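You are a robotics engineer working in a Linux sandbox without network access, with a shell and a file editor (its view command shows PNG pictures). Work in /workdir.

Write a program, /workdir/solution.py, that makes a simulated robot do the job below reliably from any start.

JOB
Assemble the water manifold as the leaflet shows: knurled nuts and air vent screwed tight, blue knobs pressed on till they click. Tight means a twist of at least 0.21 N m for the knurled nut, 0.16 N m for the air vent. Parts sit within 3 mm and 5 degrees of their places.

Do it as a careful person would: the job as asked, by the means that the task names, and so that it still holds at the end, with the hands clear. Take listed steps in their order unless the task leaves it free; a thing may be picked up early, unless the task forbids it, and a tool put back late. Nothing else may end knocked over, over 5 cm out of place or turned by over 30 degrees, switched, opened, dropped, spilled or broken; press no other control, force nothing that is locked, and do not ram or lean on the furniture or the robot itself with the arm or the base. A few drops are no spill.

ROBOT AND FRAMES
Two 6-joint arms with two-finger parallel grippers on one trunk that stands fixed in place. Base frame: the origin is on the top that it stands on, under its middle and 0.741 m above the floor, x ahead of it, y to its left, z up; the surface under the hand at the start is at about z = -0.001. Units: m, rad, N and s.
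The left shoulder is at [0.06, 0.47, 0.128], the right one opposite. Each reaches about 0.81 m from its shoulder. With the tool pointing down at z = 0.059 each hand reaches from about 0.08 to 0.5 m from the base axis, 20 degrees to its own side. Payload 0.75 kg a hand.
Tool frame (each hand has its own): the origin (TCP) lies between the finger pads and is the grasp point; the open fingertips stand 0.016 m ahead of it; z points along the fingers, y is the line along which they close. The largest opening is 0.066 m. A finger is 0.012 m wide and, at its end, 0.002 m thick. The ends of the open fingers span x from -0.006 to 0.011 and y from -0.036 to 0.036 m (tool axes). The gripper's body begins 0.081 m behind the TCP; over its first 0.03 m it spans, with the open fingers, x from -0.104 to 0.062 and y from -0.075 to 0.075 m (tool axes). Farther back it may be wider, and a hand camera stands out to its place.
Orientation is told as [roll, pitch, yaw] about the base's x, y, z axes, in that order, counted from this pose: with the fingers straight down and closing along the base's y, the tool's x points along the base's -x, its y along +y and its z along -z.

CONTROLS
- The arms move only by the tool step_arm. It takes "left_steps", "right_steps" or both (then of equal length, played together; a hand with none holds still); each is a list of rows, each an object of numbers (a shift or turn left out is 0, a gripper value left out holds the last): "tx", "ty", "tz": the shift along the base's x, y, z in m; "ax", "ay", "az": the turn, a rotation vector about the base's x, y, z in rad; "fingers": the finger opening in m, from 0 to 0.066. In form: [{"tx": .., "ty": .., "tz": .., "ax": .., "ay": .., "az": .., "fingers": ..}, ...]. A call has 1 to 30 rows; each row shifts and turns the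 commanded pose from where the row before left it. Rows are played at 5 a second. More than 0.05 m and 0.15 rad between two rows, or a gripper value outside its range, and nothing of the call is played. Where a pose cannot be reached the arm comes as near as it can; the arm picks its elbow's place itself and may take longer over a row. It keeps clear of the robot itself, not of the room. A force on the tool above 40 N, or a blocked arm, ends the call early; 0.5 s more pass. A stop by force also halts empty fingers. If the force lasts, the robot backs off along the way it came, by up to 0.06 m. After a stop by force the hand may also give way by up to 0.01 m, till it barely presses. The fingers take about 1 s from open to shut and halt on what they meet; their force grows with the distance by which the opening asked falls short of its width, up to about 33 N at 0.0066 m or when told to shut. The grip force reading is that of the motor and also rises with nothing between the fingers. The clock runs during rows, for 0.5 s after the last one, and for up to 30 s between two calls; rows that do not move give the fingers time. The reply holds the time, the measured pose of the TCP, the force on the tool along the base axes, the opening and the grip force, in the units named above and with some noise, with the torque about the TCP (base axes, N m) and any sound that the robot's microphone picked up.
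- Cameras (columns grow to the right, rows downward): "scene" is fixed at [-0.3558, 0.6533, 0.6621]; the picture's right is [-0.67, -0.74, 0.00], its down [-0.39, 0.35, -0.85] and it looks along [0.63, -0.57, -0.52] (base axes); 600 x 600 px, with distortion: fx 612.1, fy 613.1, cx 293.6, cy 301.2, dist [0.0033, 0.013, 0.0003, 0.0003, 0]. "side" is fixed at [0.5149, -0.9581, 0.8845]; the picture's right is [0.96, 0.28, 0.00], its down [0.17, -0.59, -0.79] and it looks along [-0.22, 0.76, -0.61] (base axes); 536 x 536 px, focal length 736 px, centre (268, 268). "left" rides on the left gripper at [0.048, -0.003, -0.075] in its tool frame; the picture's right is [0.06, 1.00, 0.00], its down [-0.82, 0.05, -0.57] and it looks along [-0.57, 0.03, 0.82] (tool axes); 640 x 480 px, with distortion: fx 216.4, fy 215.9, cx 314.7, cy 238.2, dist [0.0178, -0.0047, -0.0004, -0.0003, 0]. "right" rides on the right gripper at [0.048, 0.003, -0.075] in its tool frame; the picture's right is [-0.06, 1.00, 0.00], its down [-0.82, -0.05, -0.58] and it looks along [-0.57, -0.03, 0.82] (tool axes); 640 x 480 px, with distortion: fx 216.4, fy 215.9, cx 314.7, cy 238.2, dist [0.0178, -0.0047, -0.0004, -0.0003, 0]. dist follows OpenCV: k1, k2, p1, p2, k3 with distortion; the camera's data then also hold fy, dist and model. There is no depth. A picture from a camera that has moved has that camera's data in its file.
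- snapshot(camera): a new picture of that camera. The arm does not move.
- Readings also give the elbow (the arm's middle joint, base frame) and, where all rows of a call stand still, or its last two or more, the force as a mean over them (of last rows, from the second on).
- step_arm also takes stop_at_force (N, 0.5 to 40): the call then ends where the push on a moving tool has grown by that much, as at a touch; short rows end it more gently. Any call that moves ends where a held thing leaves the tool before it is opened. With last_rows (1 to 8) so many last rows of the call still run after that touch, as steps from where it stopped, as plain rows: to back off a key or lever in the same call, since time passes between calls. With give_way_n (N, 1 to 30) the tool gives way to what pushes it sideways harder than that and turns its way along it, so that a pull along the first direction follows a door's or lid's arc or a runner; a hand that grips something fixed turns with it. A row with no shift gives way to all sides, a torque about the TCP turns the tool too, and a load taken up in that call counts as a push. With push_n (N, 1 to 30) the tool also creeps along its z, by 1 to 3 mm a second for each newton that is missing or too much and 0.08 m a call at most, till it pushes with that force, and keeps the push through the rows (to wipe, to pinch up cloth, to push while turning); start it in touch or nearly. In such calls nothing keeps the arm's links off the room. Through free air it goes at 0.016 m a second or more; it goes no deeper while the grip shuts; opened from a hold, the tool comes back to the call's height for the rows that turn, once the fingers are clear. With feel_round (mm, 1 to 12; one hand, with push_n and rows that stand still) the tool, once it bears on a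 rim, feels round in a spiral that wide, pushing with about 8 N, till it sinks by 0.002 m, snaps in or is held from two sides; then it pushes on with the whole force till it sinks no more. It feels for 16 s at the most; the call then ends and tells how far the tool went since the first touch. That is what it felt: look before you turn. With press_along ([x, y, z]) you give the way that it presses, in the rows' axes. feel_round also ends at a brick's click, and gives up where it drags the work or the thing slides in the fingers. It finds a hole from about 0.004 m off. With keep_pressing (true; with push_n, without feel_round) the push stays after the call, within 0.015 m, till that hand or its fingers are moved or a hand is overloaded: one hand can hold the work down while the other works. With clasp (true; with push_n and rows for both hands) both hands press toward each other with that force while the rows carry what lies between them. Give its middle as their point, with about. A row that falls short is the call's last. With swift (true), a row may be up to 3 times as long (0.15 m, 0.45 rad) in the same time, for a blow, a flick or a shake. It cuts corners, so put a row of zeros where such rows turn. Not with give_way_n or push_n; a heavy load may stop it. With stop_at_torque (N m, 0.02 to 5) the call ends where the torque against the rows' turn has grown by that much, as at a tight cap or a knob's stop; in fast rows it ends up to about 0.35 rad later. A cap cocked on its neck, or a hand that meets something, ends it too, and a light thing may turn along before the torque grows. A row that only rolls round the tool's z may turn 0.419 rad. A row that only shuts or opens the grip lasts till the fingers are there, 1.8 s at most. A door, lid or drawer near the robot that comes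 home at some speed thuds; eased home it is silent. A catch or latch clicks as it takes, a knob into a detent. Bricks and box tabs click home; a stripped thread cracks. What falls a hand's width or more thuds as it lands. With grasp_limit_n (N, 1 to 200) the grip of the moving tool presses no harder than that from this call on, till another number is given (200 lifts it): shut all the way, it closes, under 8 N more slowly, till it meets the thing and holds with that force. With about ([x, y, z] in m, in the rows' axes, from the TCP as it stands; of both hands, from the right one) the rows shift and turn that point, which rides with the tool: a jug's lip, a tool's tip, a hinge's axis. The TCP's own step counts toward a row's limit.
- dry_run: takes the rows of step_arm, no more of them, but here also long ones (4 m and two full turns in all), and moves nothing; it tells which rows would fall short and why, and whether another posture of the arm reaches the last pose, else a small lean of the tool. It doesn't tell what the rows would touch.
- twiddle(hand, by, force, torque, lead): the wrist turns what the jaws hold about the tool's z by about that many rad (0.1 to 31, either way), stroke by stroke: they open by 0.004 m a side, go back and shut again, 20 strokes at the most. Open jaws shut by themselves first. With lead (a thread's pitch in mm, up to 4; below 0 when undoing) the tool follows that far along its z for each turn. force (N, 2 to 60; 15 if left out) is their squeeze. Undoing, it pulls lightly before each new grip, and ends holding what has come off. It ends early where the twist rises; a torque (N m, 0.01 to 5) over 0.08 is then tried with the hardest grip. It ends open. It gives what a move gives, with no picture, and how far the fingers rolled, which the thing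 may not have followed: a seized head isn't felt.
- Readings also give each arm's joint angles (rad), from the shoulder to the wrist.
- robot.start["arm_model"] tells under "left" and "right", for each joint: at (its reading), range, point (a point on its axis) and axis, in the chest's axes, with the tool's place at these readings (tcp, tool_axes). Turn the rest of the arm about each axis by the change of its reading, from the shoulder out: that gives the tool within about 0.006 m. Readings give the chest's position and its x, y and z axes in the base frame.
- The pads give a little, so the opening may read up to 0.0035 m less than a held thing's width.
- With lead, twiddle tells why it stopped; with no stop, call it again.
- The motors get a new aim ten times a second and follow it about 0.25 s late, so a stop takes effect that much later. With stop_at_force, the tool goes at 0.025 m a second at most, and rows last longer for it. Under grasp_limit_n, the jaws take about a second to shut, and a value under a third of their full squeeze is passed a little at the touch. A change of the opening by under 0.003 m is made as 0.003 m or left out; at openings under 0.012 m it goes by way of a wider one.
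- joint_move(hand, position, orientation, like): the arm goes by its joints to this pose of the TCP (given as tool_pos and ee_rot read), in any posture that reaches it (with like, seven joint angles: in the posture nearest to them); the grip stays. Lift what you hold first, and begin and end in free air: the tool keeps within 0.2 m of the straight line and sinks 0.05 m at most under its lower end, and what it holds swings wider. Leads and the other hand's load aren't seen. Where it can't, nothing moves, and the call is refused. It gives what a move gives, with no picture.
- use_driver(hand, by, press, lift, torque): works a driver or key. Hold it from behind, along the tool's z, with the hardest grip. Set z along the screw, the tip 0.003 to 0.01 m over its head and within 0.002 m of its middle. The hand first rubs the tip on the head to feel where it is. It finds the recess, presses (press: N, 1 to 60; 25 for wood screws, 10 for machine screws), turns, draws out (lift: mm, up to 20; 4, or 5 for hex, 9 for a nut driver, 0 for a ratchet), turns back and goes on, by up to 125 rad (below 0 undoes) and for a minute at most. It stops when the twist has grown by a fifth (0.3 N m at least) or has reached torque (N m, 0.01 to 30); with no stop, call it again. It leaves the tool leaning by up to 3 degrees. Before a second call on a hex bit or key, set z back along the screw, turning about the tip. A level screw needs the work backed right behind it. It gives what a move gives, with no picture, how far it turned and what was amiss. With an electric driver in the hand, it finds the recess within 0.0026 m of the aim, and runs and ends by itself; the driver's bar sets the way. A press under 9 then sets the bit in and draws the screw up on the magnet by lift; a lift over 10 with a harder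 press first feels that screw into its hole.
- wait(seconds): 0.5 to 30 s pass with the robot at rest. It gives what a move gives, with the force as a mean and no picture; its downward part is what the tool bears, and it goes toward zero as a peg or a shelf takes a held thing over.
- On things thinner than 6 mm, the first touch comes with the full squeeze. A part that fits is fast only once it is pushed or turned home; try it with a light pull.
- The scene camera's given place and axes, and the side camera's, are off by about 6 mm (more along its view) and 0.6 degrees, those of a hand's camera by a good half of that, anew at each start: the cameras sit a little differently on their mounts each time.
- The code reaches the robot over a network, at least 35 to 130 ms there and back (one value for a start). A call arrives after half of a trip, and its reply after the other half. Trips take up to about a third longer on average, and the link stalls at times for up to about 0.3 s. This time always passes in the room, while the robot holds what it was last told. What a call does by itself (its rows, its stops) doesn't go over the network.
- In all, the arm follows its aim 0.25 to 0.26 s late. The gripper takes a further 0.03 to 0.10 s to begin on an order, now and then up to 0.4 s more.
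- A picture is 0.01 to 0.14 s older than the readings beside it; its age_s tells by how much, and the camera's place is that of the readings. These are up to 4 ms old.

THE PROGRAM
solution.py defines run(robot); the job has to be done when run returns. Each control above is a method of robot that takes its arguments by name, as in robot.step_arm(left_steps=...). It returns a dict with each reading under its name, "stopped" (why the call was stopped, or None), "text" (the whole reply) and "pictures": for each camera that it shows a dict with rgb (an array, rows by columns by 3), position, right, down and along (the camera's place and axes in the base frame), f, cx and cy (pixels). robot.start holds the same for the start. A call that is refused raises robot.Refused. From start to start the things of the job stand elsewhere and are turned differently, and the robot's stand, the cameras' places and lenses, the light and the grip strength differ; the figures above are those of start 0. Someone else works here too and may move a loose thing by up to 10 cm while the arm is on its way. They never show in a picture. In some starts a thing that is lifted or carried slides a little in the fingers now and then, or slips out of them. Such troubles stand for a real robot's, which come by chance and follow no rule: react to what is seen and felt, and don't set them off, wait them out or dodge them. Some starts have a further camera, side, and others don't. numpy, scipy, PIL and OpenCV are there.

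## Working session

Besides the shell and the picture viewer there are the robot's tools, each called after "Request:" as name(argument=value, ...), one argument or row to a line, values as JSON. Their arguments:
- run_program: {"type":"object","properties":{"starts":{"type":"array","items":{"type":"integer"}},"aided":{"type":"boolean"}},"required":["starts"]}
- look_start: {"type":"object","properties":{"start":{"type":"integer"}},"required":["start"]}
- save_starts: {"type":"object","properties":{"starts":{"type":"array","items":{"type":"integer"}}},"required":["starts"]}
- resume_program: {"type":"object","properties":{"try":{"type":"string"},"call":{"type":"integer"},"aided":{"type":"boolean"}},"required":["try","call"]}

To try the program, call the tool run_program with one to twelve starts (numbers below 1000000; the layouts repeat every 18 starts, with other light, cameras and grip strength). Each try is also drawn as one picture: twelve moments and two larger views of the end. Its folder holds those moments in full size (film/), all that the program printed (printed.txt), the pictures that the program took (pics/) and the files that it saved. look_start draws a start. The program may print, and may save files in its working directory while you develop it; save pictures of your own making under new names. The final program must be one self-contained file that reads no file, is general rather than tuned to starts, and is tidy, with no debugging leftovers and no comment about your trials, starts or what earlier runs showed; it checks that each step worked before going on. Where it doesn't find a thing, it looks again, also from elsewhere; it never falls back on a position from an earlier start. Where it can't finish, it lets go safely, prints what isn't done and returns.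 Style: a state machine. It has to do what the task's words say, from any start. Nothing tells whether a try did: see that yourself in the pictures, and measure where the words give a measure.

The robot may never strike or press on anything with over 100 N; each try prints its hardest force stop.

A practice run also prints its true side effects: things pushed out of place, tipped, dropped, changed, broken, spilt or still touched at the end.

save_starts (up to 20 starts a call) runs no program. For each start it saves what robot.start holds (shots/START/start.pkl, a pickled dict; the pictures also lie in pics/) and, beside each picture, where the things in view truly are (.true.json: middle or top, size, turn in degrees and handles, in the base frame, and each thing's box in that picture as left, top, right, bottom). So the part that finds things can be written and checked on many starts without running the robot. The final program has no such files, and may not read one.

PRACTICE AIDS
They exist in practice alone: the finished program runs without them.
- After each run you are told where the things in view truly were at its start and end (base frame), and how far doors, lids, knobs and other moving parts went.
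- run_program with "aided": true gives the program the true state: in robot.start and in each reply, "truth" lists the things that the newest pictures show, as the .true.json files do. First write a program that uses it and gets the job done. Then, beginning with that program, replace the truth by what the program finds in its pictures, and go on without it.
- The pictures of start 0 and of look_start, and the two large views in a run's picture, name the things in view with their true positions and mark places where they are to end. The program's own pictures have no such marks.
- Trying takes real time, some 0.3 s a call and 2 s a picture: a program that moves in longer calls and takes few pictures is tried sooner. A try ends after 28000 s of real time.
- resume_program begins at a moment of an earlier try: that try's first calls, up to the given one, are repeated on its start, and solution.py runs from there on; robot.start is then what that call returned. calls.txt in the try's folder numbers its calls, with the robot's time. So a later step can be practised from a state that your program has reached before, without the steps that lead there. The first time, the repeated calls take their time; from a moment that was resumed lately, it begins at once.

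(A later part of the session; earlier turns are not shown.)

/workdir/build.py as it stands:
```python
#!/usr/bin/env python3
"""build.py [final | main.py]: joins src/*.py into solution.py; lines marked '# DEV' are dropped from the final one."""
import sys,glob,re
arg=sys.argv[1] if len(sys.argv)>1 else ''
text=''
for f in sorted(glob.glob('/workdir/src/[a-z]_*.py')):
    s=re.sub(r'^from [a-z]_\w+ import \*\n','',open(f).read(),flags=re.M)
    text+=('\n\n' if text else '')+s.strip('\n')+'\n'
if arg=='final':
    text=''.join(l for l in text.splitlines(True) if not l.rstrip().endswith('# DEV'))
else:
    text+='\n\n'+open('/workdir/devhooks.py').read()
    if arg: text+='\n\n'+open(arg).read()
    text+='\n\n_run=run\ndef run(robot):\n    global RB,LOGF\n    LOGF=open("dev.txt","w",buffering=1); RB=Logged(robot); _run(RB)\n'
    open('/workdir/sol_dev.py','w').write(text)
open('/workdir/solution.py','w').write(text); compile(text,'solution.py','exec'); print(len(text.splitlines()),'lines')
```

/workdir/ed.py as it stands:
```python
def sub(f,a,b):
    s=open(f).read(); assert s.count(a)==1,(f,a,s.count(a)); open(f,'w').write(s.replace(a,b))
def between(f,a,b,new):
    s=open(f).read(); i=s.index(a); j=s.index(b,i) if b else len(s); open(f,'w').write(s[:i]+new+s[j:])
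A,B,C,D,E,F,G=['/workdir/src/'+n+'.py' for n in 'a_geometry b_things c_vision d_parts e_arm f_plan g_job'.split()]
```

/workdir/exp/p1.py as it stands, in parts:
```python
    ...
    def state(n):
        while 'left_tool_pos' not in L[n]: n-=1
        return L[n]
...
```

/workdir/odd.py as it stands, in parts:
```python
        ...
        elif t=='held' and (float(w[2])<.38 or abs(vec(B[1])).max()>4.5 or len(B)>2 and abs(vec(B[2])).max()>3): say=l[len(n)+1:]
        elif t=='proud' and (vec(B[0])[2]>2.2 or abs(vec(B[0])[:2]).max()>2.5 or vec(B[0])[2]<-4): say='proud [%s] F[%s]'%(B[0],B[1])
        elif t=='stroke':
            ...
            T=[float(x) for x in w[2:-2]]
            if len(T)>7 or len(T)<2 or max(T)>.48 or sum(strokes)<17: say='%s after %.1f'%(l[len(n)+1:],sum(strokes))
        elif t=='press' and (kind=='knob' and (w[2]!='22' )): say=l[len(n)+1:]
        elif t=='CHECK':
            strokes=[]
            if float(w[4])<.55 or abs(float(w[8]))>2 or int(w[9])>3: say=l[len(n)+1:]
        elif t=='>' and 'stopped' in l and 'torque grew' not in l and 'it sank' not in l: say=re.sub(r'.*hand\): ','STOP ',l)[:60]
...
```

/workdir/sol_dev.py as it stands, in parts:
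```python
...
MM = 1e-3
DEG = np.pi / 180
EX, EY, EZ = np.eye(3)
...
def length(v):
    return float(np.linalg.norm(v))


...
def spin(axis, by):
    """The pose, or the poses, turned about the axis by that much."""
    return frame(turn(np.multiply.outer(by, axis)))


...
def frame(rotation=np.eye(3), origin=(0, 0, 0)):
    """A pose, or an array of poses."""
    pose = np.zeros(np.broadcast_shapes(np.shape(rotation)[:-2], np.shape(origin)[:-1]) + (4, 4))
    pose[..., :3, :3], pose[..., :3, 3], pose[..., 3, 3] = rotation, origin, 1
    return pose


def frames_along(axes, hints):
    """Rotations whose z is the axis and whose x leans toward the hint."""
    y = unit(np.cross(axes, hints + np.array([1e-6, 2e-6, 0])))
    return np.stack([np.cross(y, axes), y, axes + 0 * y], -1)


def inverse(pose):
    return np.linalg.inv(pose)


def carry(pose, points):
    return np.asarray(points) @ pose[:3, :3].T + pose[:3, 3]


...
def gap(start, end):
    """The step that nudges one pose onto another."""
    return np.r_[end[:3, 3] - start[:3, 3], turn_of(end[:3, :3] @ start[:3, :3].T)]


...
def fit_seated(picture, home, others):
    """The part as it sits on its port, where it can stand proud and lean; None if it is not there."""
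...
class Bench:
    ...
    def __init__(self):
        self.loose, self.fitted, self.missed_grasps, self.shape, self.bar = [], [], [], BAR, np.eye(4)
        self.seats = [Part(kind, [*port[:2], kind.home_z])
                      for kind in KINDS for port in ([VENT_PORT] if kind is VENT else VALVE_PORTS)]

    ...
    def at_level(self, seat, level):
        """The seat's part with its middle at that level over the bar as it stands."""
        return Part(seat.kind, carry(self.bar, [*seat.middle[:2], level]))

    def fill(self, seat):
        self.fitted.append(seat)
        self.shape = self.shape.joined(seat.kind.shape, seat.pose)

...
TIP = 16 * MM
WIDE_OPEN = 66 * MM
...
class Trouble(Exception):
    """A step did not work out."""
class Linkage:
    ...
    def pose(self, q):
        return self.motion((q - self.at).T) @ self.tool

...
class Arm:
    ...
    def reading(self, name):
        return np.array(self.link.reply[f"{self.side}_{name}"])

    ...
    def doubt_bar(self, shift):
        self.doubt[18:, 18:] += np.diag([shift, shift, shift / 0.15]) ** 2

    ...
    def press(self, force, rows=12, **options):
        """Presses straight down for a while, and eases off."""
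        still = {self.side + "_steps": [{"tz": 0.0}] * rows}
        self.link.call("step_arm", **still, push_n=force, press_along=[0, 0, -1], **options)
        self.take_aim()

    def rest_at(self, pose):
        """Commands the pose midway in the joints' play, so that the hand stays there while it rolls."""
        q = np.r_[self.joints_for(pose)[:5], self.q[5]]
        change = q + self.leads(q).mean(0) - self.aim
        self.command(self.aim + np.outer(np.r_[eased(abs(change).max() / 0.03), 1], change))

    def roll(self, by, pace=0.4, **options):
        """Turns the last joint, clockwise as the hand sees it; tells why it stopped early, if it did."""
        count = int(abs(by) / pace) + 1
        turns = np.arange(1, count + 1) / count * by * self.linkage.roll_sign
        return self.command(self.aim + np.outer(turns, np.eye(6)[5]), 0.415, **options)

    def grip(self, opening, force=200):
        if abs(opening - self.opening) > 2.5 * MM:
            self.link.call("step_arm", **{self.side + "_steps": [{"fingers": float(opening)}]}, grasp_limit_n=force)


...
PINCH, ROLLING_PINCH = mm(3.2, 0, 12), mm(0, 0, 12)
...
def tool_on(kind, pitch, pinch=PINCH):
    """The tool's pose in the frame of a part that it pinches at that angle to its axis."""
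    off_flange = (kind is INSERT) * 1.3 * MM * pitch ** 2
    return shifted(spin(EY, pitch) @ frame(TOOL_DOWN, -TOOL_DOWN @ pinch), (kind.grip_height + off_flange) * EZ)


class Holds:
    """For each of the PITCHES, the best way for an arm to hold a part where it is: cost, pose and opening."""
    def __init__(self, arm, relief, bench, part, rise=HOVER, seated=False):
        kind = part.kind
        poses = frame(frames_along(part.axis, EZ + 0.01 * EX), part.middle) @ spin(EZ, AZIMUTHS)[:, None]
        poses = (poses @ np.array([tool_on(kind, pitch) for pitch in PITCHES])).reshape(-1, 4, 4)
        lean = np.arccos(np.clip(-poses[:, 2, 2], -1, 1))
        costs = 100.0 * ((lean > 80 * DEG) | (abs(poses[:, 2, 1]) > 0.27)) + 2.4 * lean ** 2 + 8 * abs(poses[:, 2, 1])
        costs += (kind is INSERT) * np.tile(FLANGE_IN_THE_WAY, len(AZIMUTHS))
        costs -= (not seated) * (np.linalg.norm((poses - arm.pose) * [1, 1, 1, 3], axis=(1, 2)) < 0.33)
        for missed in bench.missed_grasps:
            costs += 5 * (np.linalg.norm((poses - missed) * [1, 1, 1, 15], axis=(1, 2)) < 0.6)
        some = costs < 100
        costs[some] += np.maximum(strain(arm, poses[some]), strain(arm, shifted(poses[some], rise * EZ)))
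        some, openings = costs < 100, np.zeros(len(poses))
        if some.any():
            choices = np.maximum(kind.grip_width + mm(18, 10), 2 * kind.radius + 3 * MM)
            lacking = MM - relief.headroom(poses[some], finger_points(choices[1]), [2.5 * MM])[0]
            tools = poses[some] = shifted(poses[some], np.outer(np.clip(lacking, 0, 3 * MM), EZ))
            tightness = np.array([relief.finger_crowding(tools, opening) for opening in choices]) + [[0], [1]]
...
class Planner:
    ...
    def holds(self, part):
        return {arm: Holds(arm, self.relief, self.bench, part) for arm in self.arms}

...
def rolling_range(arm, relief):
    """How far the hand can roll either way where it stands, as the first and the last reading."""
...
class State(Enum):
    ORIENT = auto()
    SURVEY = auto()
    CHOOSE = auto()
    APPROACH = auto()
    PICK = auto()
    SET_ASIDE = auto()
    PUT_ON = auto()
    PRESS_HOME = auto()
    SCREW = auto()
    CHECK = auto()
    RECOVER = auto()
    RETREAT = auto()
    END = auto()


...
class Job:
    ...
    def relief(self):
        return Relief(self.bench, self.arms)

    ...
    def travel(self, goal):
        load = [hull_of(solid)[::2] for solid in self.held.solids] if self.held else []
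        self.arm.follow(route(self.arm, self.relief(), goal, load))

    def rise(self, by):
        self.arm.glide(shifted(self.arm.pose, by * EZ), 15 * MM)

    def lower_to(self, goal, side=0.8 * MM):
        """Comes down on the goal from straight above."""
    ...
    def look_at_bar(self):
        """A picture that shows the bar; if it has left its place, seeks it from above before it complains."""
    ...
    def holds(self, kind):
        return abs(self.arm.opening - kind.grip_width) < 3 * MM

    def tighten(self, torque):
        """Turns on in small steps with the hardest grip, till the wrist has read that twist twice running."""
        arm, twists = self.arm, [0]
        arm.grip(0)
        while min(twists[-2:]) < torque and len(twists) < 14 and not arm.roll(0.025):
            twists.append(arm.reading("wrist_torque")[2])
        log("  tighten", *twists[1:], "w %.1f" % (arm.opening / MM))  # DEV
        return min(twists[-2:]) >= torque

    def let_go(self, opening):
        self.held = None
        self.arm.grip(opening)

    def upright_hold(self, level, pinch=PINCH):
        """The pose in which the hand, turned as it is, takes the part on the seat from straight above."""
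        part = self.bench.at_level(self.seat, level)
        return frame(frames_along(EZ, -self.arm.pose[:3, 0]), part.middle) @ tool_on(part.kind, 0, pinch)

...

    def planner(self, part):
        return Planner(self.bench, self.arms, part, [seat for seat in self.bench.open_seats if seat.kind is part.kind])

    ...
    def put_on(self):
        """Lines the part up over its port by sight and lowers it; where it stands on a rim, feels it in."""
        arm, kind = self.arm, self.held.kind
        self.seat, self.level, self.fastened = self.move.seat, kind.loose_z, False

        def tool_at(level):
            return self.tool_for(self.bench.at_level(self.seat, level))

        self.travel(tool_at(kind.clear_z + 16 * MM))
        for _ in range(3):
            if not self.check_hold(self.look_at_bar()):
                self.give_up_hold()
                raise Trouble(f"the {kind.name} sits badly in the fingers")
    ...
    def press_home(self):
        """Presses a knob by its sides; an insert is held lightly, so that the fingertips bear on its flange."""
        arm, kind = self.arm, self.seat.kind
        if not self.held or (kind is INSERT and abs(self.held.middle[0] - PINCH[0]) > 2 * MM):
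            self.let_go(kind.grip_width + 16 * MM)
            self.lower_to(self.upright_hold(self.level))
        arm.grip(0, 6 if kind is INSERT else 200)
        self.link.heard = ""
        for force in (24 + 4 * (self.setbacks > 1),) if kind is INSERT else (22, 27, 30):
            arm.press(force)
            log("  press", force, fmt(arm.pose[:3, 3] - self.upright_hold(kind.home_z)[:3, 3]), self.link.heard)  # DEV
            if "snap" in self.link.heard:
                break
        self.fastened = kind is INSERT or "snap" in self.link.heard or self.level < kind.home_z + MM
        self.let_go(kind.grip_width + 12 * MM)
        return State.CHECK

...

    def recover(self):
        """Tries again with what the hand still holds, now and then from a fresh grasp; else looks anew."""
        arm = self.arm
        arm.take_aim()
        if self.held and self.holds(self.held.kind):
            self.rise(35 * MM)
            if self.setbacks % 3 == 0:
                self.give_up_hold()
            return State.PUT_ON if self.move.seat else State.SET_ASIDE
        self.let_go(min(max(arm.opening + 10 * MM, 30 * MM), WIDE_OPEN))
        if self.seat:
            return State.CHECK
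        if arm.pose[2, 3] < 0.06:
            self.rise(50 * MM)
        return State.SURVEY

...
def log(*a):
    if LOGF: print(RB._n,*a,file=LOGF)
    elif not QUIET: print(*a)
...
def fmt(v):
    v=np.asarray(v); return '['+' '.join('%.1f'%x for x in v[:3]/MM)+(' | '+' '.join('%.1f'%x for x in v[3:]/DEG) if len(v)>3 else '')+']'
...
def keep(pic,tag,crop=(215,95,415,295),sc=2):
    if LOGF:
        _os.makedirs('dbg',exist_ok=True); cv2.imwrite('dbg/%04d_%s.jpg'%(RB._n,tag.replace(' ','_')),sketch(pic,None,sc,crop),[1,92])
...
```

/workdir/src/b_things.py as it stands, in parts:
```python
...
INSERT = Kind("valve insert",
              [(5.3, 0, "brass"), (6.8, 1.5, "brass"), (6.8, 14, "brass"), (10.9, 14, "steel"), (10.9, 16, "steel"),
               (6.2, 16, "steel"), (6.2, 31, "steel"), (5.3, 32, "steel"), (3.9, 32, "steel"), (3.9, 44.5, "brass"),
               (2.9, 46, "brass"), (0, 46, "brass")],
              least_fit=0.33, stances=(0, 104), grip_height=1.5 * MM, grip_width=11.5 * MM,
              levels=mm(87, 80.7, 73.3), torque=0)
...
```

```bash
cd /workdir && python3 - <<'E'
from ed import *
between(G,'    def tighten(self, torque):','    def let_go','')
between(G,'''        self.link.heard = ""
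        for force in''','''    def recover''','''        flange_home = self.upright_hold(kind.home_z - 3 * MM)[2, 3]
        for force in (25, 30, 30) if kind is INSERT else (22, 27, 30):
            arm.press(force)
            log("  press", force, fmt(arm.pose[:3, 3] - self.upright_hold(kind.home_z)[:3, 3]), self.link.heard)  # DEV
            if arm.pose[2, 3] < flange_home if kind is INSERT else "snap" in self.link.heard:
                break
        self.fastened = kind is INSERT or "snap" in self.link.heard or self.level < kind.home_z + MM
        self.let_go(kind.grip_width + 12 * MM)
        return State.CHECK

    def screw(self):
        """Runs the part down stroke by stroke till it binds; one that bound too high is first backed off."""
        arm, kind = self.arm, self.seat.kind
        opening = kind.grip_width + 12 * MM
        arm.grip(opening)
        self.lower_to(self.upright_hold(self.level, ROLLING_PINCH), 1.2 * MM)
        first, last = rolling_range(arm, self.relief())
        strokes = [(first, last, kind.home_z, 18, 0.1)] * int(36 / max(last - first, 1) + 1)
        if self.fastened:
            strokes.insert(0, (last, first, kind.loose_z, 200, 0.4))
        self.fastened = False
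        for start, end, level, force, torque in strokes:
            arm.roll(start - arm.rolled)
            arm.grip(0, force)
            if not self.holds(kind):
                break
            hold = self.upright_hold(level, ROLLING_PINCH)
            arm.rest_at(hold)
            stopped = arm.roll(end - arm.rolled, 0.25, stop_at_torque=torque)
            log("  stroke %.2f" % (arm.rolled - start), stopped[-70:-45], "w %.1f" % (arm.opening / MM), fmt(arm.pose[:3, 3] - hold[:3, 3]), arm.reading("contact_force"), arm.reading("wrist_torque")[2])  # DEV
            bound = "torque" in stopped and end > start
            if not self.holds(kind) or length(gap(arm.pose, hold)[:2]) > (6 if bound else 4) * MM:
                break
            arm.grip(opening)
            if bound:
                return State.TIGHTEN
        arm.grip(opening)
        return State.CHECK

    def tighten(self):
        """Takes the part hard in the middle of the pads and turns on in small steps, watching the wrist's twist."""
        arm, kind = self.arm, self.seat.kind
        left_to_turn, twists = 0.45, [0]
        lacking = max(arm.rolled + left_to_turn - rolling_range(arm, self.relief())[1], 0)
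        self.lower_to(self.upright_hold(kind.home_z, turned=-lacking), 1.2 * MM)
        arm.grip(0)
        while self.holds(kind) and left_to_turn > 0 and min(twists[-2:]) < kind.torque + 0.06:
            step = 0.025 if twists[-1] < kind.torque - 0.03 else 0.013
            if arm.roll(step):
                break
            left_to_turn -= step
            twists.append(arm.reading("wrist_torque")[2])
            self.fastened |= min(twists[-2:]) >= kind.torque
        log("  tighten", *twists[1:], "w %.1f" % (arm.opening / MM))  # DEV
        arm.grip(kind.grip_width + 12 * MM)
        return State.CHECK

    def check(self):
        """Draws back and sees how the part sits on its port; if it is not seen, looks from another side too."""
        arm, bench, seat, kind = self.arm, self.bench, self.seat, self.seat.kind
        for each in self.arms:
            each.doubt_bar(0.5 * MM)
        self.rise(max(0.118 - carry(arm.pose, TIP * EZ)[2], 5 * MM))
        arm.grip(WIDE_OPEN)
        part = self.look_at_seat() or self.look_at_seat()
        if not part:
            self.seat = None
            raise Trouble(f"the {kind.name} is not on its port")
        self.level = carry(inverse(bench.bar), part.middle)[2]
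        if self.fastened and self.level < (kind.home_z + kind.loose_z) / 2 and part.tilt < 5 * DEG:
            bench.fill(seat)
            self.setbacks = 0
            return State.CHOOSE
        self.setbacks += 1
        return State.SCREW if kind.torque else State.PRESS_HOME

''')
between(G,'    def upright_hold','    def planner','''    def upright_hold(self, level, pinch=PINCH, turned=0.0):
        """The pose in which the hand, headed as it is or turned on, takes the part on the seat from straight above."""
        part = self.bench.at_level(self.seat, level)
        headed = frame(frames_along(EZ, -self.arm.pose[:3, 0]), part.middle) @ spin(EZ, -turned)
        return headed @ tool_on(part.kind, 0, pinch)

    def look_at_seat(self):
        """The part as it sits on the seat, or None; then that viewpoint is shunned."""
        bench, kind = self.bench, self.seat.kind
        bench.loose.append(bench.at_level(self.seat, kind.loose_z))
        try:
            lookout = Holds(self.arm, self.relief(), bench, bench.at_level(self.seat, 0.121), 25 * MM, True).poses[0]
            self.travel(lookout)
            picture = self.look_at_bar()
        finally:
            bench.loose.pop()
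        part = fit_seated(picture, bench.at_level(self.seat, kind.home_z), bench.fixed_solids)
        keep(picture, "check")  # DEV
        if not part:
            bench.shunned.append(lookout)
        return part

''')
sub(G,'''    SCREW = auto()
''','''    SCREW = auto()
    TIGHTEN = auto()
''')
sub(G,'''        self.seat, self.level, self.fastened = self.move.seat, kind.loose_z, False
''','''        self.seat, self.level, self.fastened, self.link.heard = self.move.seat, kind.loose_z, False, ""
''')
for f in (D,F,G):
    s=open(f).read().replace('missed_grasps','shunned').replace('for missed in bench','for shunned in bench').replace('poses - missed','poses - shunned'); open(f,'w').write(s)
E
python3 build.py; grep -n "shunned" src/*.py | cut -c1-140; sed -i "s/if len(T)>7 or len(T)<2 or max(T)>.48/if len(T)>14 or len(T)<2 or max(T)>.55/; s/elif t=='press' and (kind=='knob' and (w\[2\]!='22' ))/elif t=='press' and w[2] not in('22','25')/; s/(vec(B\[0\])\[2\]>2.2 or abs(vec(B\[0\])\[:2\]).max()>2.5 or vec(B\[0\])\[2\]<-4)/(vec(B[0])[2]>4.8 or abs(vec(B[0])[:2]).max()>2.5 or vec(B[0])[2]<-6.5)/; s/abs(float(w\[8\]))>2 or/(abs(float(w[8]))>2.5 and kind!='vent') or/" odd.py;  awk '$1>=446 && $1<=453' runs/022_start10/dev.txt | cut -c1-120
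```

```text
1909 lines
src/d_parts.py:237:        self.loose, self.fitted, self.shunned, self.shape, self.bar = [], [], [], BAR, np.eye(4)
src/f_plan.py:113:        for shunned in bench.shunned:
src/f_plan.py:114:            costs += 5 * (np.linalg.norm((poses - shunned) * [1, 1, 1, 15], axis=(1, 2)) < 0.6)
src/g_job.py:168:        """The part as it sits on the seat, or None; then that viewpoint is shunned."""
src/g_job.py:180:            bench.shunned.append(lookout)
src/g_job.py:258:            self.bench.shunned.append(move.grasp)
446     settle [0.2 1.3 1.7 | 0.4 0.0 0.1]
447     settle [-0.8 0.3 0.7 | -0.1 0.3 0.1]
449   width 35.8 33.1 [2.6 0.7 11.2]
450 == SET_ASIDE t894 real 1453 cpu 28
450   route 57 crowd 334
453   see left bar 0.56 n 154 [1.0 0.1 -0.5 | -0.1 -0.1 0.2]
453   see left board 0.69 n 66 [1.0 0.7 -0.2 | -0.0 0.1 0.1]
453   heldfit 0.62
453   held 0.62 [3.1 0.1 18.1] change [0.4 0.1 6.9] 1.9 err[-1.2 0.3 -0.2] t2/1
```

Request:
run_program(
  starts=[39,42,47,50,51,52,53,56,59,66],
  aided=true,
)

```text
start 39: the program ran to its end; ended at 114 s after 100 calls; force stops 0; side effects: none; picture: runs/023_start39/film.png
truly, at the start (base frame, m): valve insert middle [0.123, 0.147, 0.021], turned 141.0 degrees; valve insert middle [0.178, 0.172, 0.021], turned -102.0 degrees; valve insert middle [0.078, 0.248, 0.0], turned -104.0 degrees; valve insert middle [0.365, 0.103, 0.021], turned -92.0 degrees; knurled nut middle [0.32, 0.191, 0.007], turned -102.0 degrees; valve knob middle [0.21, -0.301, 0.008], turned -64.0 degrees; knurled nut middle [0.254, -0.111, 0.007], turned 128.0 degrees; valve knob middle [0.031, -0.261, 0.007], turned 76.0 degrees; knurled nut middle [0.439, 0.18, 0.005], turned -125.0 degrees;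 valve knob middle [0.255, -0.042, 0.008], turned -9.0 degrees; knurled nut middle [0.359, 0.007, 0.007], turned -160.0 degrees; valve knob middle [0.353, -0.102, 0.008], turned 117.0 degrees; air vent middle [0.31, -0.293, 0.014], turned 169.0 degrees; teal t-shirt middle [0.48, -0.271, 0.022], its own corners (two of the hem, then the upper outer ends) [[0.559, -0.283, -0.008], [0.487, -0.276, -0.008], [0.453, -0.164, -0.008], [0.518, -0.357, -0.008]], the middle of its top edge [0.403, -0.231, -0.004], 20% lying open; water manifold leaflet middle [0.577, 0.072, 0.123], turned -104.0 degrees; water manifold board middle [0.235, -0.041, -0.001], turned -102.0 degrees
truly, at the end (base frame, m): valve insert middle [0.123, 0.147, 0.021], turned 141.0 degrees; valve insert middle [0.178, 0.172, 0.021], turned -102.0 degrees; valve insert middle [0.078, 0.248, 0.0], turned -104.0 degrees; valve insert middle [0.365, 0.103, 0.021], turned -92.0 degrees; knurled nut middle [0.32, 0.191, 0.007], turned -102.0 degrees; valve knob middle [0.21, -0.301, 0.008], turned -64.0 degrees; knurled nut middle [0.254, -0.111, 0.007], turned 128.0 degrees; valve knob middle [0.031, -0.261, 0.007], turned 76.0 degrees; knurled nut middle [0.439, 0.18, 0.005], turned -125.0 degrees; valve knob middle [0.255, -0.042, 0.008], turned -9.0 degrees; knurled nut middle [0.359, 0.007, 0.007], turned -160.0 degrees; valve knob middle [0.353, -0.102, 0.008], turned 117.0 degrees; air vent middle [0.31, -0.293, 0.014], turned 169.0 degrees; folded teal t-shirt middle [0.386, -0.541, 0.026], turned 79.0 degrees; folded teal t-shirt middle [0.386, -0.535, 0.005], turned 77.0 degrees; linen tray middle [0.387, -0.538, -0.003], turned 78.0 degrees
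orient: the right hand does not see the manifold
orient: the right hand does not see the manifold
orient: the right hand does not see the manifold
orient: the right hand does not see the manifold
orient: the right hand does not see the manifold
orient: the right hand does not see the manifold
orient: the right hand does not see the manifold
orient: the right hand does not see the manifold
orient: the right hand does not see the manifold
Not done: the valve insert at +100 mm along the bar.
Not done: the valve insert at +40 mm along the bar.
Not done: the valve insert at -20 mm along the bar.
Not done: the valve insert at -80 mm along the bar.
Not done: the knurled nut at +100 mm along the bar.
Not done: the knurled nut at +40 mm along the bar.
Not done: the knurled nut at -20 mm along the bar.
Not done: the knurled nut at -80 mm along the bar.
Not done: the air vent at -136 mm along the bar.
Not done: the valve knob at +100 mm along the bar.
Not done: the valve knob at +40 mm along the bar.
Not done: the valve knob at -20 mm along the bar.
Not done: the valve knob at -80 mm along the bar.

start 42: the program ran to its end; ended at 1257 s after 657 calls; force stops 0; side effects: none; picture: runs/023_start42/film.png
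truly, at the start (base frame, m): valve insert middle [0.236, 0.239, 0.024], turned -33.0 degrees; valve insert middle [0.098, 0.225, 0.002], turned -88.0 degrees; valve insert middle [0.239, 0.162, 0.024], turned -10.0 degrees; valve insert middle [0.446, 0.077, 0.024], turned 62.0 degrees; knurled nut middle [0.319, 0.223, 0.009], turned 60.0 degrees; valve knob middle [0.215, -0.241, 0.011], turned -120.0 degrees; knurled nut middle [0.35, 0.094, 0.009], turned 167.0 degrees; valve knob middle [0.363, -0.267, 0.011], turned 148.0 degrees; knurled nut middle [0.46, 0.224, 0.006], turned -70.0 degrees; valve knob middle [0.345, -0.12, 0.011], turned -112.0 degrees; knurled nut middle [0.392, 0.188, 0.009], turned -98.0 degrees; valve knob middle [0.378, 0.042, 0.011], turned -178.0 degrees; air vent middle [0.071, -0.157, 0.008], turned 2.0 degrees; manifold bar middle [0.239, -0.024, 0.033], turned -88.0 degrees; water manifold board middle [0.309, -0.021, 0.001], turned -88.0 degrees; teal t-shirt middle [0.602, -0.184, 0.025], its own corners (two of the hem, then the upper outer ends) [[0.681, -0.177, -0.006], [0.609, -0.187, -0.006], [0.549, -0.088, -0.006], [0.659, -0.259, -0.006]], the middle of its top edge [0.517, -0.164, -0.002], 20% lying open
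truly, at the end (base frame, m): valve insert middle [0.237, 0.016, 0.074], turned 21.0 degrees; valve insert middle [0.235, 0.076, 0.074], turned 83.0 degrees; valve insert middle [0.239, -0.044, 0.074], turned 68.0 degrees; valve insert middle [0.241, -0.103, 0.074], turned -54.0 degrees; knurled nut middle [0.235, 0.077, 0.065], turned 98.0 degrees; valve knob middle [0.237, 0.016, 0.094], turned -153.0 degrees; knurled nut middle [0.239, -0.043, 0.065], turned 14.0 degrees; valve knob middle [0.239, -0.044, 0.094], turned 125.0 degrees; knurled nut middle [0.241, -0.103, 0.065], turned -79.0 degrees; valve knob middle [0.241, -0.103, 0.094], turned -76.0 degrees; knurled nut middle [0.237, 0.017, 0.065], turned -55.0 degrees; valve knob middle [0.235, 0.076, 0.094], turned -113.0 degrees; air vent middle [0.242, -0.159, 0.08], turned 150.0 degrees; folded teal t-shirt middle [0.576, -0.469, 0.028], turned 93.0 degrees; folded teal t-shirt middle [0.574, -0.464, 0.007], turned 91.0 degrees; linen tray middle [0.575, -0.466, -0.001], turned 92.0 degrees
pick: the fingers missed the knurled nut
The manifold is assembled.

start 47: the program ran to its end; ended at 1321 s after 699 calls; force stops 0; side effects: none; picture: runs/023_start47/film.png
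truly, at the start (base frame, m): valve insert middle [0.141, 0.209, 0.022], turned -132.0 degrees; valve insert middle [0.014, 0.178, 0.0], turned -40.0 degrees; valve insert middle [0.07, 0.048, 0.014], turned 91.0 degrees; valve insert middle [0.379, 0.084, 0.022], turned 123.0 degrees; knurled nut middle [0.266, 0.207, 0.007], turned 12.0 degrees; valve knob middle [0.121, -0.286, 0.009], turned -44.0 degrees; knurled nut middle [0.39, -0.095, 0.006], turned -106.0 degrees; valve knob middle [0.239, -0.264, 0.009], turned -26.0 degrees; knurled nut middle [0.385, 0.22, 0.005], turned 20.0 degrees; valve knob middle [0.283, -0.199, 0.009], turned 136.0 degrees; knurled nut middle [0.324, -0.048, 0.007], turned -14.0 degrees; valve knob middle [0.259, -0.013, 0.009], turned -115.0 degrees; air vent middle [0.432, -0.237, 0.006], turned -166.0 degrees; water manifold leaflet middle [0.523, 0.229, 0.124], turned -89.0 degrees; water manifold board middle [0.234, -0.03, -0.001], turned -89.0 degrees; manifold bar middle [0.164, -0.033, 0.031], turned -89.0 degrees
truly, at the end (base frame, m): valve insert middle [0.164, 0.008, 0.072], turned -81.0 degrees; valve insert middle [0.166, -0.111, 0.072], turned -176.0 degrees; valve insert middle [0.165, -0.052, 0.072], turned -149.0 degrees; knurled nut middle [0.163, 0.068, 0.063], turned 60.0 degrees; valve knob middle [0.166, -0.111, 0.093], turned -19.0 degrees; knurled nut middle [0.166, -0.112, 0.063], turned 41.0 degrees; valve knob middle [0.165, -0.052, 0.093], turned -102.0 degrees; knurled nut middle [0.164, 0.008, 0.063], turned -10.0 degrees; valve knob middle [0.164, 0.008, 0.093], turned 137.0 degrees; knurled nut middle [0.165, -0.052, 0.063], turned -81.0 degrees; valve knob middle [0.164, 0.068, 0.093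], turned -57.0 degrees; air vent middle [0.167, -0.168, 0.078], turned 172.0 degrees; folded teal t-shirt middle [0.496, -0.482, 0.026], turned 92.0 degrees; folded teal t-shirt middle [0.494, -0.477, 0.005], turned 91.0 degrees; linen tray middle [0.495, -0.479, -0.003], turned 91.0 degrees; water manifold leaflet middle [0.523, 0.229, 0.124], turned -89.0 degrees
The manifold is assembled.

start 50: the program ran to its end; ended at 1253 s after 636 calls; force stops 0; side effects: none; picture: runs/023_start50/film.png
truly, at the start (base frame, m): valve insert middle [0.106, 0.237, 0.027], turned -80.0 degrees; valve insert middle [0.048, 0.175, 0.005], turned -67.0 degrees; valve insert middle [0.203, 0.244, 0.027], turned 162.0 degrees; valve insert middle [0.314, 0.234, 0.027], turned 87.0 degrees; knurled nut middle [0.281, 0.27, 0.012], turned -78.0 degrees; valve knob middle [0.234, -0.208, 0.014], turned -84.0 degrees; knurled nut middle [0.37, -0.055, 0.012], turned 73.0 degrees; valve knob middle [0.347, -0.217, 0.014], turned -78.0 degrees; knurled nut middle [0.37, 0.301, 0.012], turned 87.0 degrees; valve knob middle [0.364, 0.04, 0.014], turned 97.0 degrees; knurled nut middle [0.353, 0.184, 0.012], turned 175.0 degrees; valve knob middle [0.345, 0.111, 0.014], turned -25.0 degrees; air vent middle [0.437, -0.176, 0.019], turned -79.0 degrees; manifold bar middle [0.229, 0.008, 0.036], turned -78.0 degrees; water manifold leaflet middle [0.536, 0.3, 0.129], turned -71.0 degrees; water manifold board middle [0.297, 0.023, 0.004], turned -78.0 degrees
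truly, at the end (base frame, m): valve insert middle [0.222, 0.045, 0.077], turned 11.0 degrees; valve insert middle [0.21, 0.104, 0.077], turned 52.0 degrees; valve insert middle [0.234, -0.014, 0.077], turned -132.0 degrees; valve insert middle [0.246, -0.072, 0.077], turned 24.0 degrees; knurled nut middle [0.21, 0.104, 0.068], turned -47.0 degrees; valve knob middle [0.222, 0.045, 0.097], turned -32.0 degrees; knurled nut middle [0.245, -0.072, 0.068], turned 31.0 degrees; valve knob middle [0.246, -0.072, 0.097], turned -105.0 degrees; knurled nut middle [0.234, -0.013, 0.068], turned 141.0 degrees; valve knob middle [0.234, -0.014, 0.097], turned 133.0 degrees; knurled nut middle [0.222, 0.045, 0.068], turned -148.0 degrees; valve knob middle [0.21, 0.104, 0.097], turned 39.0 degrees; air vent middle [0.256, -0.127, 0.083], turned -170.0 degrees; water manifold leaflet middle [0.536, 0.3, 0.129], turned -71.0 degrees; folded teal t-shirt middle [0.635, -0.375, 0.031], turned 103.0 degrees
pick: the fingers missed the valve knob
survey: the bar is not where it was
The manifold is assembled.

start 51: the program ran to its end; ended at 257 s after 123 calls; force stops 0; side effects: none; picture: runs/023_start51/film.png
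truly, at the start (base frame, m): valve insert middle [0.036, 0.072, 0.006], turned 78.0 degrees; valve insert middle [0.112, 0.161, 0.028], turned -140.0 degrees; valve insert middle [0.223, 0.165, 0.028], turned -103.0 degrees; valve insert middle [0.302, 0.062, 0.028], turned 36.0 degrees; knurled nut middle [0.294, 0.139, 0.013], turned -103.0 degrees; valve knob middle [0.031, -0.301, 0.015], turned 175.0 degrees; knurled nut middle [0.313, -0.014, 0.013], turned 24.0 degrees; valve knob middle [0.178, -0.341, 0.015], turned -74.0 degrees; knurled nut middle [0.362, 0.123, 0.013], turned -103.0 degrees; valve knob middle [0.309, -0.344, 0.013], turned -147.0 degrees; knurled nut middle [0.408, 0.076, 0.01], turned -177.0 degrees; valve knob middle [0.267, -0.173, 0.015], turned -142.0 degrees; air vent middle [0.235, -0.35, 0.032], turned -103.0 degrees; teal t-shirt middle [0.448, -0.326, 0.029], its own corners (two of the hem, then the upper outer ends) [[0.526, -0.339, -0.001], [0.454, -0.331, -0.001], [0.421, -0.219, -0.002], [0.484, -0.413, -0.002]], the middle of its top edge [0.371, -0.285, 0.002], 20% lying open; folded teal t-shirt middle [0.349, -0.594, 0.032], turned 78.0 degrees; folded teal t-shirt middle [0.349, -0.589, 0.011], turned 76.0 degrees
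truly, at the end (base frame, m): valve insert middle [0.036, 0.072, 0.006], turned 78.0 degrees; valve insert middle [0.16, 0.019, 0.079], turned -72.0 degrees; valve insert middle [0.147, -0.04, 0.079], turned -54.0 degrees; valve insert middle [0.131, -0.1, 0.084], turned 163.0 degrees; knurled nut middle [0.294, 0.138, 0.013], turned -103.0 degrees; valve knob middle [0.031, -0.302, 0.015], turned 175.0 degrees; knurled nut middle [0.313, -0.015, 0.013], turned 24.0 degrees; valve knob middle [0.178, -0.342, 0.015], turned -74.0 degrees; knurled nut middle [0.362, 0.123, 0.013], turned -103.0 degrees; valve knob middle [0.31, -0.344, 0.013], turned -146.0 degrees; knurled nut middle [0.408, 0.076, 0.01], turned -176.0 degrees; valve knob middle [0.267, -0.173, 0.015], turned -142.0 degrees; air vent middle [0.235, -0.351, 0.032], turned -103.0 degrees; folded teal t-shirt middle [0.349, -0.594, 0.032], turned 78.0 degrees; teal t-shirt middle [0.448, -0.326, 0.029], its own corners (two of the hem, then the upper outer ends) [[0.526, -0.339, -0.001], [0.454, -0.331, -0.001], [0.421, -0.219, -0.002], [0.484, -0.413, -0.002]], the middle of its top edge [0.371, -0.285, 0.002], 20% lying open; folded teal t-shirt middle [0.349, -0.589, 0.011], turned 76.0 degrees
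check: the left arm cannot reach there
check: the left arm cannot reach there
check: the left arm cannot reach there
check: the left arm cannot reach there
check: the left arm cannot reach there
check: the left arm cannot reach there
check: the left arm cannot reach there
check: the left arm cannot reach there
check: the left arm cannot reach there
Not done: the valve insert at -20 mm along the bar.
Not done: the valve insert at -80 mm along the bar.
Not done: the knurled nut at +100 mm along the bar.
Not done: the knurled nut at +40 mm along the bar.
Not done: the knurled nut at -20 mm along the bar.
Not done: the knurled nut at -80 mm along the bar.
Not done: the air vent at -136 mm along the bar.
Not done: the valve knob at +100 mm along the bar.
Not done: the valve knob at +40 mm along the bar.
Not done: the valve knob at -20 mm along the bar.
Not done: the valve knob at -80 mm along the bar.

start 52: the program ran to its end; ended at 1167 s after 611 calls; force stops 0; side effects: none; picture: runs/023_start52/film.png
truly, at the start (base frame, m): valve insert middle [0.086, 0.236, 0.029], turned -76.0 degrees; valve insert middle [0.124, 0.172, 0.029], turned -132.0 degrees; valve insert middle [0.063, 0.182, 0.029], turned -38.0 degrees; valve insert middle [0.357, 0.224, 0.021], turned 157.0 degrees; knurled nut middle [0.195, 0.266, 0.015], turned 147.0 degrees; valve knob middle [0.231, -0.21, 0.016], turned 91.0 degrees; knurled nut middle [0.268, 0.103, 0.015], turned -73.0 degrees; valve knob middle [0.306, -0.225, 0.016], turned -76.0 degrees; knurled nut middle [0.312, 0.286, 0.015], turned -55.0 degrees; valve knob middle [0.341, 0.115, 0.016], turned 155.0 degrees; knurled nut middle [0.318, 0.029, 0.015], turned -13.0 degrees; valve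 knob middle [0.358, -0.038, 0.016], turned 22.0 degrees; air vent middle [0.388, -0.204, 0.033], turned -76.0 degrees; manifold bar middle [0.178, -0.005, 0.039], turned -76.0 degrees; water manifold board middle [0.246, 0.013, 0.007], turned -76.0 degrees; water manifold leaflet middle [0.497, 0.246, 0.131], turned -77.0 degrees
truly, at the end (base frame, m): valve insert middle [0.153, 0.092, 0.08], turned 3.0 degrees; valve insert middle [0.183, -0.025, 0.08], turned -62.0 degrees; valve insert middle [0.168, 0.034, 0.08], turned 53.0 degrees; valve insert middle [0.198, -0.082, 0.08], turned -136.0 degrees; knurled nut middle [0.153, 0.092, 0.071], turned -141.0 degrees; valve knob middle [0.198, -0.082, 0.1], turned 80.0 degrees; knurled nut middle [0.168, 0.034, 0.071], turned -5.0 degrees; valve knob middle [0.183, -0.025, 0.1], turned -99.0 degrees; knurled nut middle [0.197, -0.082, 0.071], turned 0.0 degrees; valve knob middle [0.153, 0.092, 0.1], turned 48.0 degrees; knurled nut middle [0.183, -0.024, 0.071], turned 24.0 degrees; valve knob middle [0.168, 0.034, 0.1], turned 1.0 degrees; air vent middle [0.211, -0.136, 0.085], turned -83.0 degrees; water manifold leaflet middle [0.497, 0.246, 0.131], turned -77.0 degrees; folded teal t-shirt middle [0.601, -0.37, 0.034], turned 105.0 degrees; folded teal t-shirt middle [0.598, -0.365, 0.013], turned 103.0 degrees
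pick: the fingers missed the knurled nut
The manifold is assembled.

start 53: the program ran to its end; ended at 1037 s after 563 calls; force stops 0; side effects: none; picture: runs/023_start53/film.png
truly, at the start (base frame, m): valve insert middle [0.174, 0.296, 0.021], turned -85.0 degrees; valve insert middle [0.145, 0.076, 0.021], turned -73.0 degrees; valve insert middle [0.234, 0.301, 0.021], turned -85.0 degrees; valve insert middle [0.246, 0.261, 0.021], turned 99.0 degrees; knurled nut middle [0.295, 0.311, 0.007], turned -50.0 degrees; valve knob middle [0.336, -0.194, 0.008], turned -85.0 degrees; knurled nut middle [0.38, 0.064, 0.007], turned 108.0 degrees; valve knob middle [0.175, -0.209, 0.008], turned -110.0 degrees; knurled nut middle [0.379, 0.305, 0.007], turned -85.0 degrees; valve knob middle [0.435, 0.17, 0.008], turned 157.0 degrees; knurled nut middle [0.349, 0.15, 0.007], turned -36.0 degrees; valve knob middle [0.306, 0.083, 0.008], turned 96.0 degrees; air vent middle [0.248, -0.219, 0.014], turned -45.0 degrees; manifold bar middle [0.228, 0.043, 0.031], turned -85.0 degrees; water manifold board middle [0.297, 0.051, -0.001], turned -85.0 degrees; water manifold leaflet middle [0.583, 0.266, 0.123], turned -89.0 degrees
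truly, at the end (base frame, m): valve insert middle [0.22, 0.141, 0.072], turned -26.0 degrees; valve insert middle [0.236, -0.038, 0.072], turned 19.0 degrees; valve insert middle [0.225, 0.081, 0.072], turned -33.0 degrees; valve insert middle [0.231, 0.021, 0.072], turned 148.0 degrees; knurled nut middle [0.219, 0.141, 0.062], turned -17.0 degrees; valve knob middle [0.236, -0.038, 0.092], turned -96.0 degrees; knurled nut middle [0.236, -0.038, 0.062], turned 163.0 degrees; valve knob middle [0.231, 0.021, 0.092], turned 152.0 degrees; knurled nut middle [0.225, 0.082, 0.062], turned -33.0 degrees; valve knob middle [0.225, 0.081, 0.092], turned -125.0 degrees; knurled nut middle [0.231, 0.022, 0.062], turned -23.0 degrees; valve knob middle [0.22, 0.141, 0.092], turned 85.0 degrees; air vent middle [0.242, -0.094, 0.077], turned 111.0 degrees; folded teal t-shirt middle [0.589, -0.382, 0.026], turned 96.0 degrees; water manifold leaflet middle [0.583, 0.266, 0.123], turned -89.0 degrees; folded teal t-shirt middle [0.587, -0.376, 0.005], turned 95.0 degrees
The manifold is assembled.

start 56: the program ran to its end; ended at 1220 s after 602 calls; force stops 0; side effects: none; picture: runs/023_start56/film.png
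truly, at the start (base frame, m): valve insert middle [0.079, 0.154, 0.018], turned 12.0 degrees; valve insert middle [0.163, 0.217, 0.026], turned -41.0 degrees; valve insert middle [0.075, -0.058, 0.004], turned 96.0 degrees; valve insert middle [0.345, 0.059, 0.026], turned 168.0 degrees; knurled nut middle [0.258, 0.271, 0.011], turned -79.0 degrees; valve knob middle [0.202, -0.215, 0.013], turned 128.0 degrees; knurled nut middle [0.398, 0.176, 0.01], turned 24.0 degrees; valve knob middle [0.356, -0.214, 0.013], turned -177.0 degrees; knurled nut middle [0.335, 0.268, 0.011], turned 92.0 degrees; valve knob middle [0.419, 0.09, 0.01], turned -44.0 degrees; knurled nut middle [0.339, -0.01, 0.011], turned 151.0 degrees; valve knob middle [0.273, 0.117, 0.013], turned -122.0 degrees; air vent middle [0.403, -0.199, 0.03], turned -79.0 degrees; manifold bar middle [0.203, 0.009, 0.035], turned -79.0 degrees; water manifold board middle [0.271, 0.024, 0.003], turned -79.0 degrees; water manifold leaflet middle [0.55, 0.276, 0.128], turned -79.0 degrees
truly, at the end (base frame, m): valve insert middle [0.207, -0.011, 0.076], turned 93.0 degrees; valve insert middle [0.195, 0.048, 0.076], turned 15.0 degrees; valve insert middle [0.184, 0.107, 0.076], turned 127.0 degrees; valve insert middle [0.218, -0.069, 0.076], turned -91.0 degrees; knurled nut middle [0.183, 0.108, 0.067], turned -25.0 degrees; valve knob middle [0.195, 0.048, 0.097], turned 108.0 degrees; knurled nut middle [0.195, 0.049, 0.067], turned -9.0 degrees; valve knob middle [0.218, -0.069, 0.097], turned -169.0 degrees; knurled nut middle [0.207, -0.01, 0.067], turned 144.0 degrees; valve knob middle [0.184, 0.107, 0.097], turned 115.0 degrees; knurled nut middle [0.218, -0.069, 0.067], turned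 105.0 degrees; valve knob middle [0.207, -0.011, 0.097], turned 104.0 degrees; air vent middle [0.229, -0.124, 0.082], turned -101.0 degrees; water manifold leaflet middle [0.55, 0.276, 0.128], turned -79.0 degrees; folded teal t-shirt middle [0.607, -0.376, 0.03], turned 102.0 degrees; folded teal t-shirt middle [0.604, -0.371, 0.009], turned 100.0 degrees
pick: the fingers missed the knurled nut
The manifold is assembled.

start 59: the program ran to its end; ended at 1064 s after 582 calls; force stops 0; side effects: none; picture: runs/023_start59/film.png
truly, at the start (base frame, m): valve insert middle [0.18, 0.317, 0.017], turned 38.0 degrees; valve insert middle [0.209, 0.257, 0.025], turned 122.0 degrees; valve insert middle [0.302, 0.319, 0.025], turned -90.0 degrees; valve insert middle [0.371, 0.126, 0.025], turned -132.0 degrees; knurled nut middle [0.392, 0.301, 0.01], turned 17.0 degrees; valve knob middle [0.259, -0.142, 0.011], turned 71.0 degrees; knurled nut middle [0.466, 0.184, 0.01], turned 36.0 degrees; valve knob middle [0.34, -0.181, 0.011], turned -90.0 degrees; knurled nut middle [0.506, 0.069, 0.006], turned -9.0 degrees; valve knob middle [0.361, 0.025, 0.011], turned -75.0 degrees; knurled nut middle [0.476, -0.087, 0.01], turned 52.0 degrees; valve knob middle [0.44, 0.085, 0.011], turned 93.0 degrees; air vent middle [0.425, -0.182, 0.028], turned -90.0 degrees; manifold bar middle [0.271, 0.063, 0.034], turned -90.0 degrees; water manifold board middle [0.341, 0.064, 0.002], turned -90.0 degrees; water manifold leaflet middle [0.651, 0.312, 0.127], turned -94.0 degrees
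truly, at the end (base frame, m): valve insert middle [0.274, 0.163, 0.075], turned 99.0 degrees; valve insert middle [0.274, 0.043, 0.075], turned -137.0 degrees; valve insert middle [0.274, 0.103, 0.075], turned -58.0 degrees; valve insert middle [0.274, -0.017, 0.075], turned -93.0 degrees; knurled nut middle [0.274, 0.163, 0.066], turned 39.0 degrees; valve knob middle [0.274, 0.103, 0.095], turned -167.0 degrees; knurled nut middle [0.274, 0.043, 0.066], turned 85.0 degrees; valve knob middle [0.274, -0.017, 0.095], turned -103.0 degrees; knurled nut middle [0.274, 0.103, 0.066], turned -130.0 degrees; valve knob middle [0.274, 0.043, 0.095], turned -29.0 degrees; knurled nut middle [0.274, -0.017, 0.066], turned -137.0 degrees; valve knob middle [0.274, 0.163, 0.095], turned -108.0 degrees; air vent middle [0.274, -0.073, 0.081], turned -115.0 degrees; folded teal t-shirt middle [0.589, -0.396, 0.029], turned 90.0 degrees; folded teal t-shirt middle [0.588, -0.39, 0.008], turned 89.0 degrees; linen tray middle [0.589, -0.393, 0.0], turned 90.0 degrees
The manifold is assembled.

start 66: the program ran to its end; ended at 1110 s after 593 calls; force stops 0; side effects: none; picture: runs/023_start66/film.png
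truly, at the start (base frame, m): valve insert middle [0.044, 0.15, 0.025], turned 153.0 degrees; valve insert middle [-0.034, 0.244, 0.003], turned -83.0 degrees; valve insert middle [0.121, 0.306, 0.025], turned -78.0 degrees; valve insert middle [0.24, 0.084, 0.025], turned -166.0 degrees; knurled nut middle [0.215, 0.304, 0.01], turned 54.0 degrees; valve knob middle [0.194, -0.136, 0.012], turned -95.0 degrees; knurled nut middle [0.28, 0.174, 0.01], turned 14.0 degrees; valve knob middle [0.086, -0.127, 0.008], turned 37.0 degrees; knurled nut middle [0.265, 0.326, 0.01], turned -78.0 degrees; valve knob middle [0.275, -0.056, 0.012], turned 158.0 degrees; knurled nut middle [0.253, 0.026, 0.01], turned 88.0 degrees; valve knob middle [0.309, 0.075, 0.012], turned 86.0 degrees; air vent middle [0.347, -0.157, 0.029], turned -78.0 degrees; teal t-shirt middle [0.53, -0.046, 0.026], its own corners (two of the hem, then the upper outer ends) [[0.606, -0.026, -0.004], [0.537, -0.048, -0.004], [0.461, 0.04, -0.005], [0.599, -0.11, -0.005]], the middle of its top edge [0.443, -0.041, -0.001], 20% lying open; water manifold leaflet middle [0.467, 0.305, 0.127], turned -78.0 degrees; water manifold board middle [0.213, 0.065, 0.002], turned -78.0 degrees
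truly, at the end (base frame, m): valve insert middle [0.161, -0.031, 0.075], turned 153.0 degrees; valve insert middle [0.125, 0.145, 0.075], turned 94.0 degrees; valve insert middle [0.149, 0.028, 0.075], turned 2.0 degrees; valve insert middle [0.137, 0.086, 0.075], turned -88.0 degrees; knurled nut middle [0.125, 0.146, 0.066], turned 79.0 degrees; valve knob middle [0.149, 0.028, 0.096], turned -37.0 degrees; knurled nut middle [0.149, 0.028, 0.066], turned 82.0 degrees; valve knob middle [0.137, 0.086, 0.096], turned -77.0 degrees; knurled nut middle [0.137, 0.087, 0.066], turned -67.0 degrees; valve knob middle [0.161, -0.031, 0.096], turned 177.0 degrees; knurled nut middle [0.161, -0.031, 0.066], turned 90.0 degrees; valve knob middle [0.125, 0.145, 0.096], turned 150.0 degrees; air vent middle [0.172, -0.085, 0.081], turned -106.0 degrees; water manifold leaflet middle [0.467, 0.305, 0.127], turned -78.0 degrees; folded teal t-shirt middle [0.552, -0.332, 0.029], turned 103.0 degrees; folded teal t-shirt middle [0.55, -0.327, 0.008], turned 101.0 degrees
The manifold is assembled.
```

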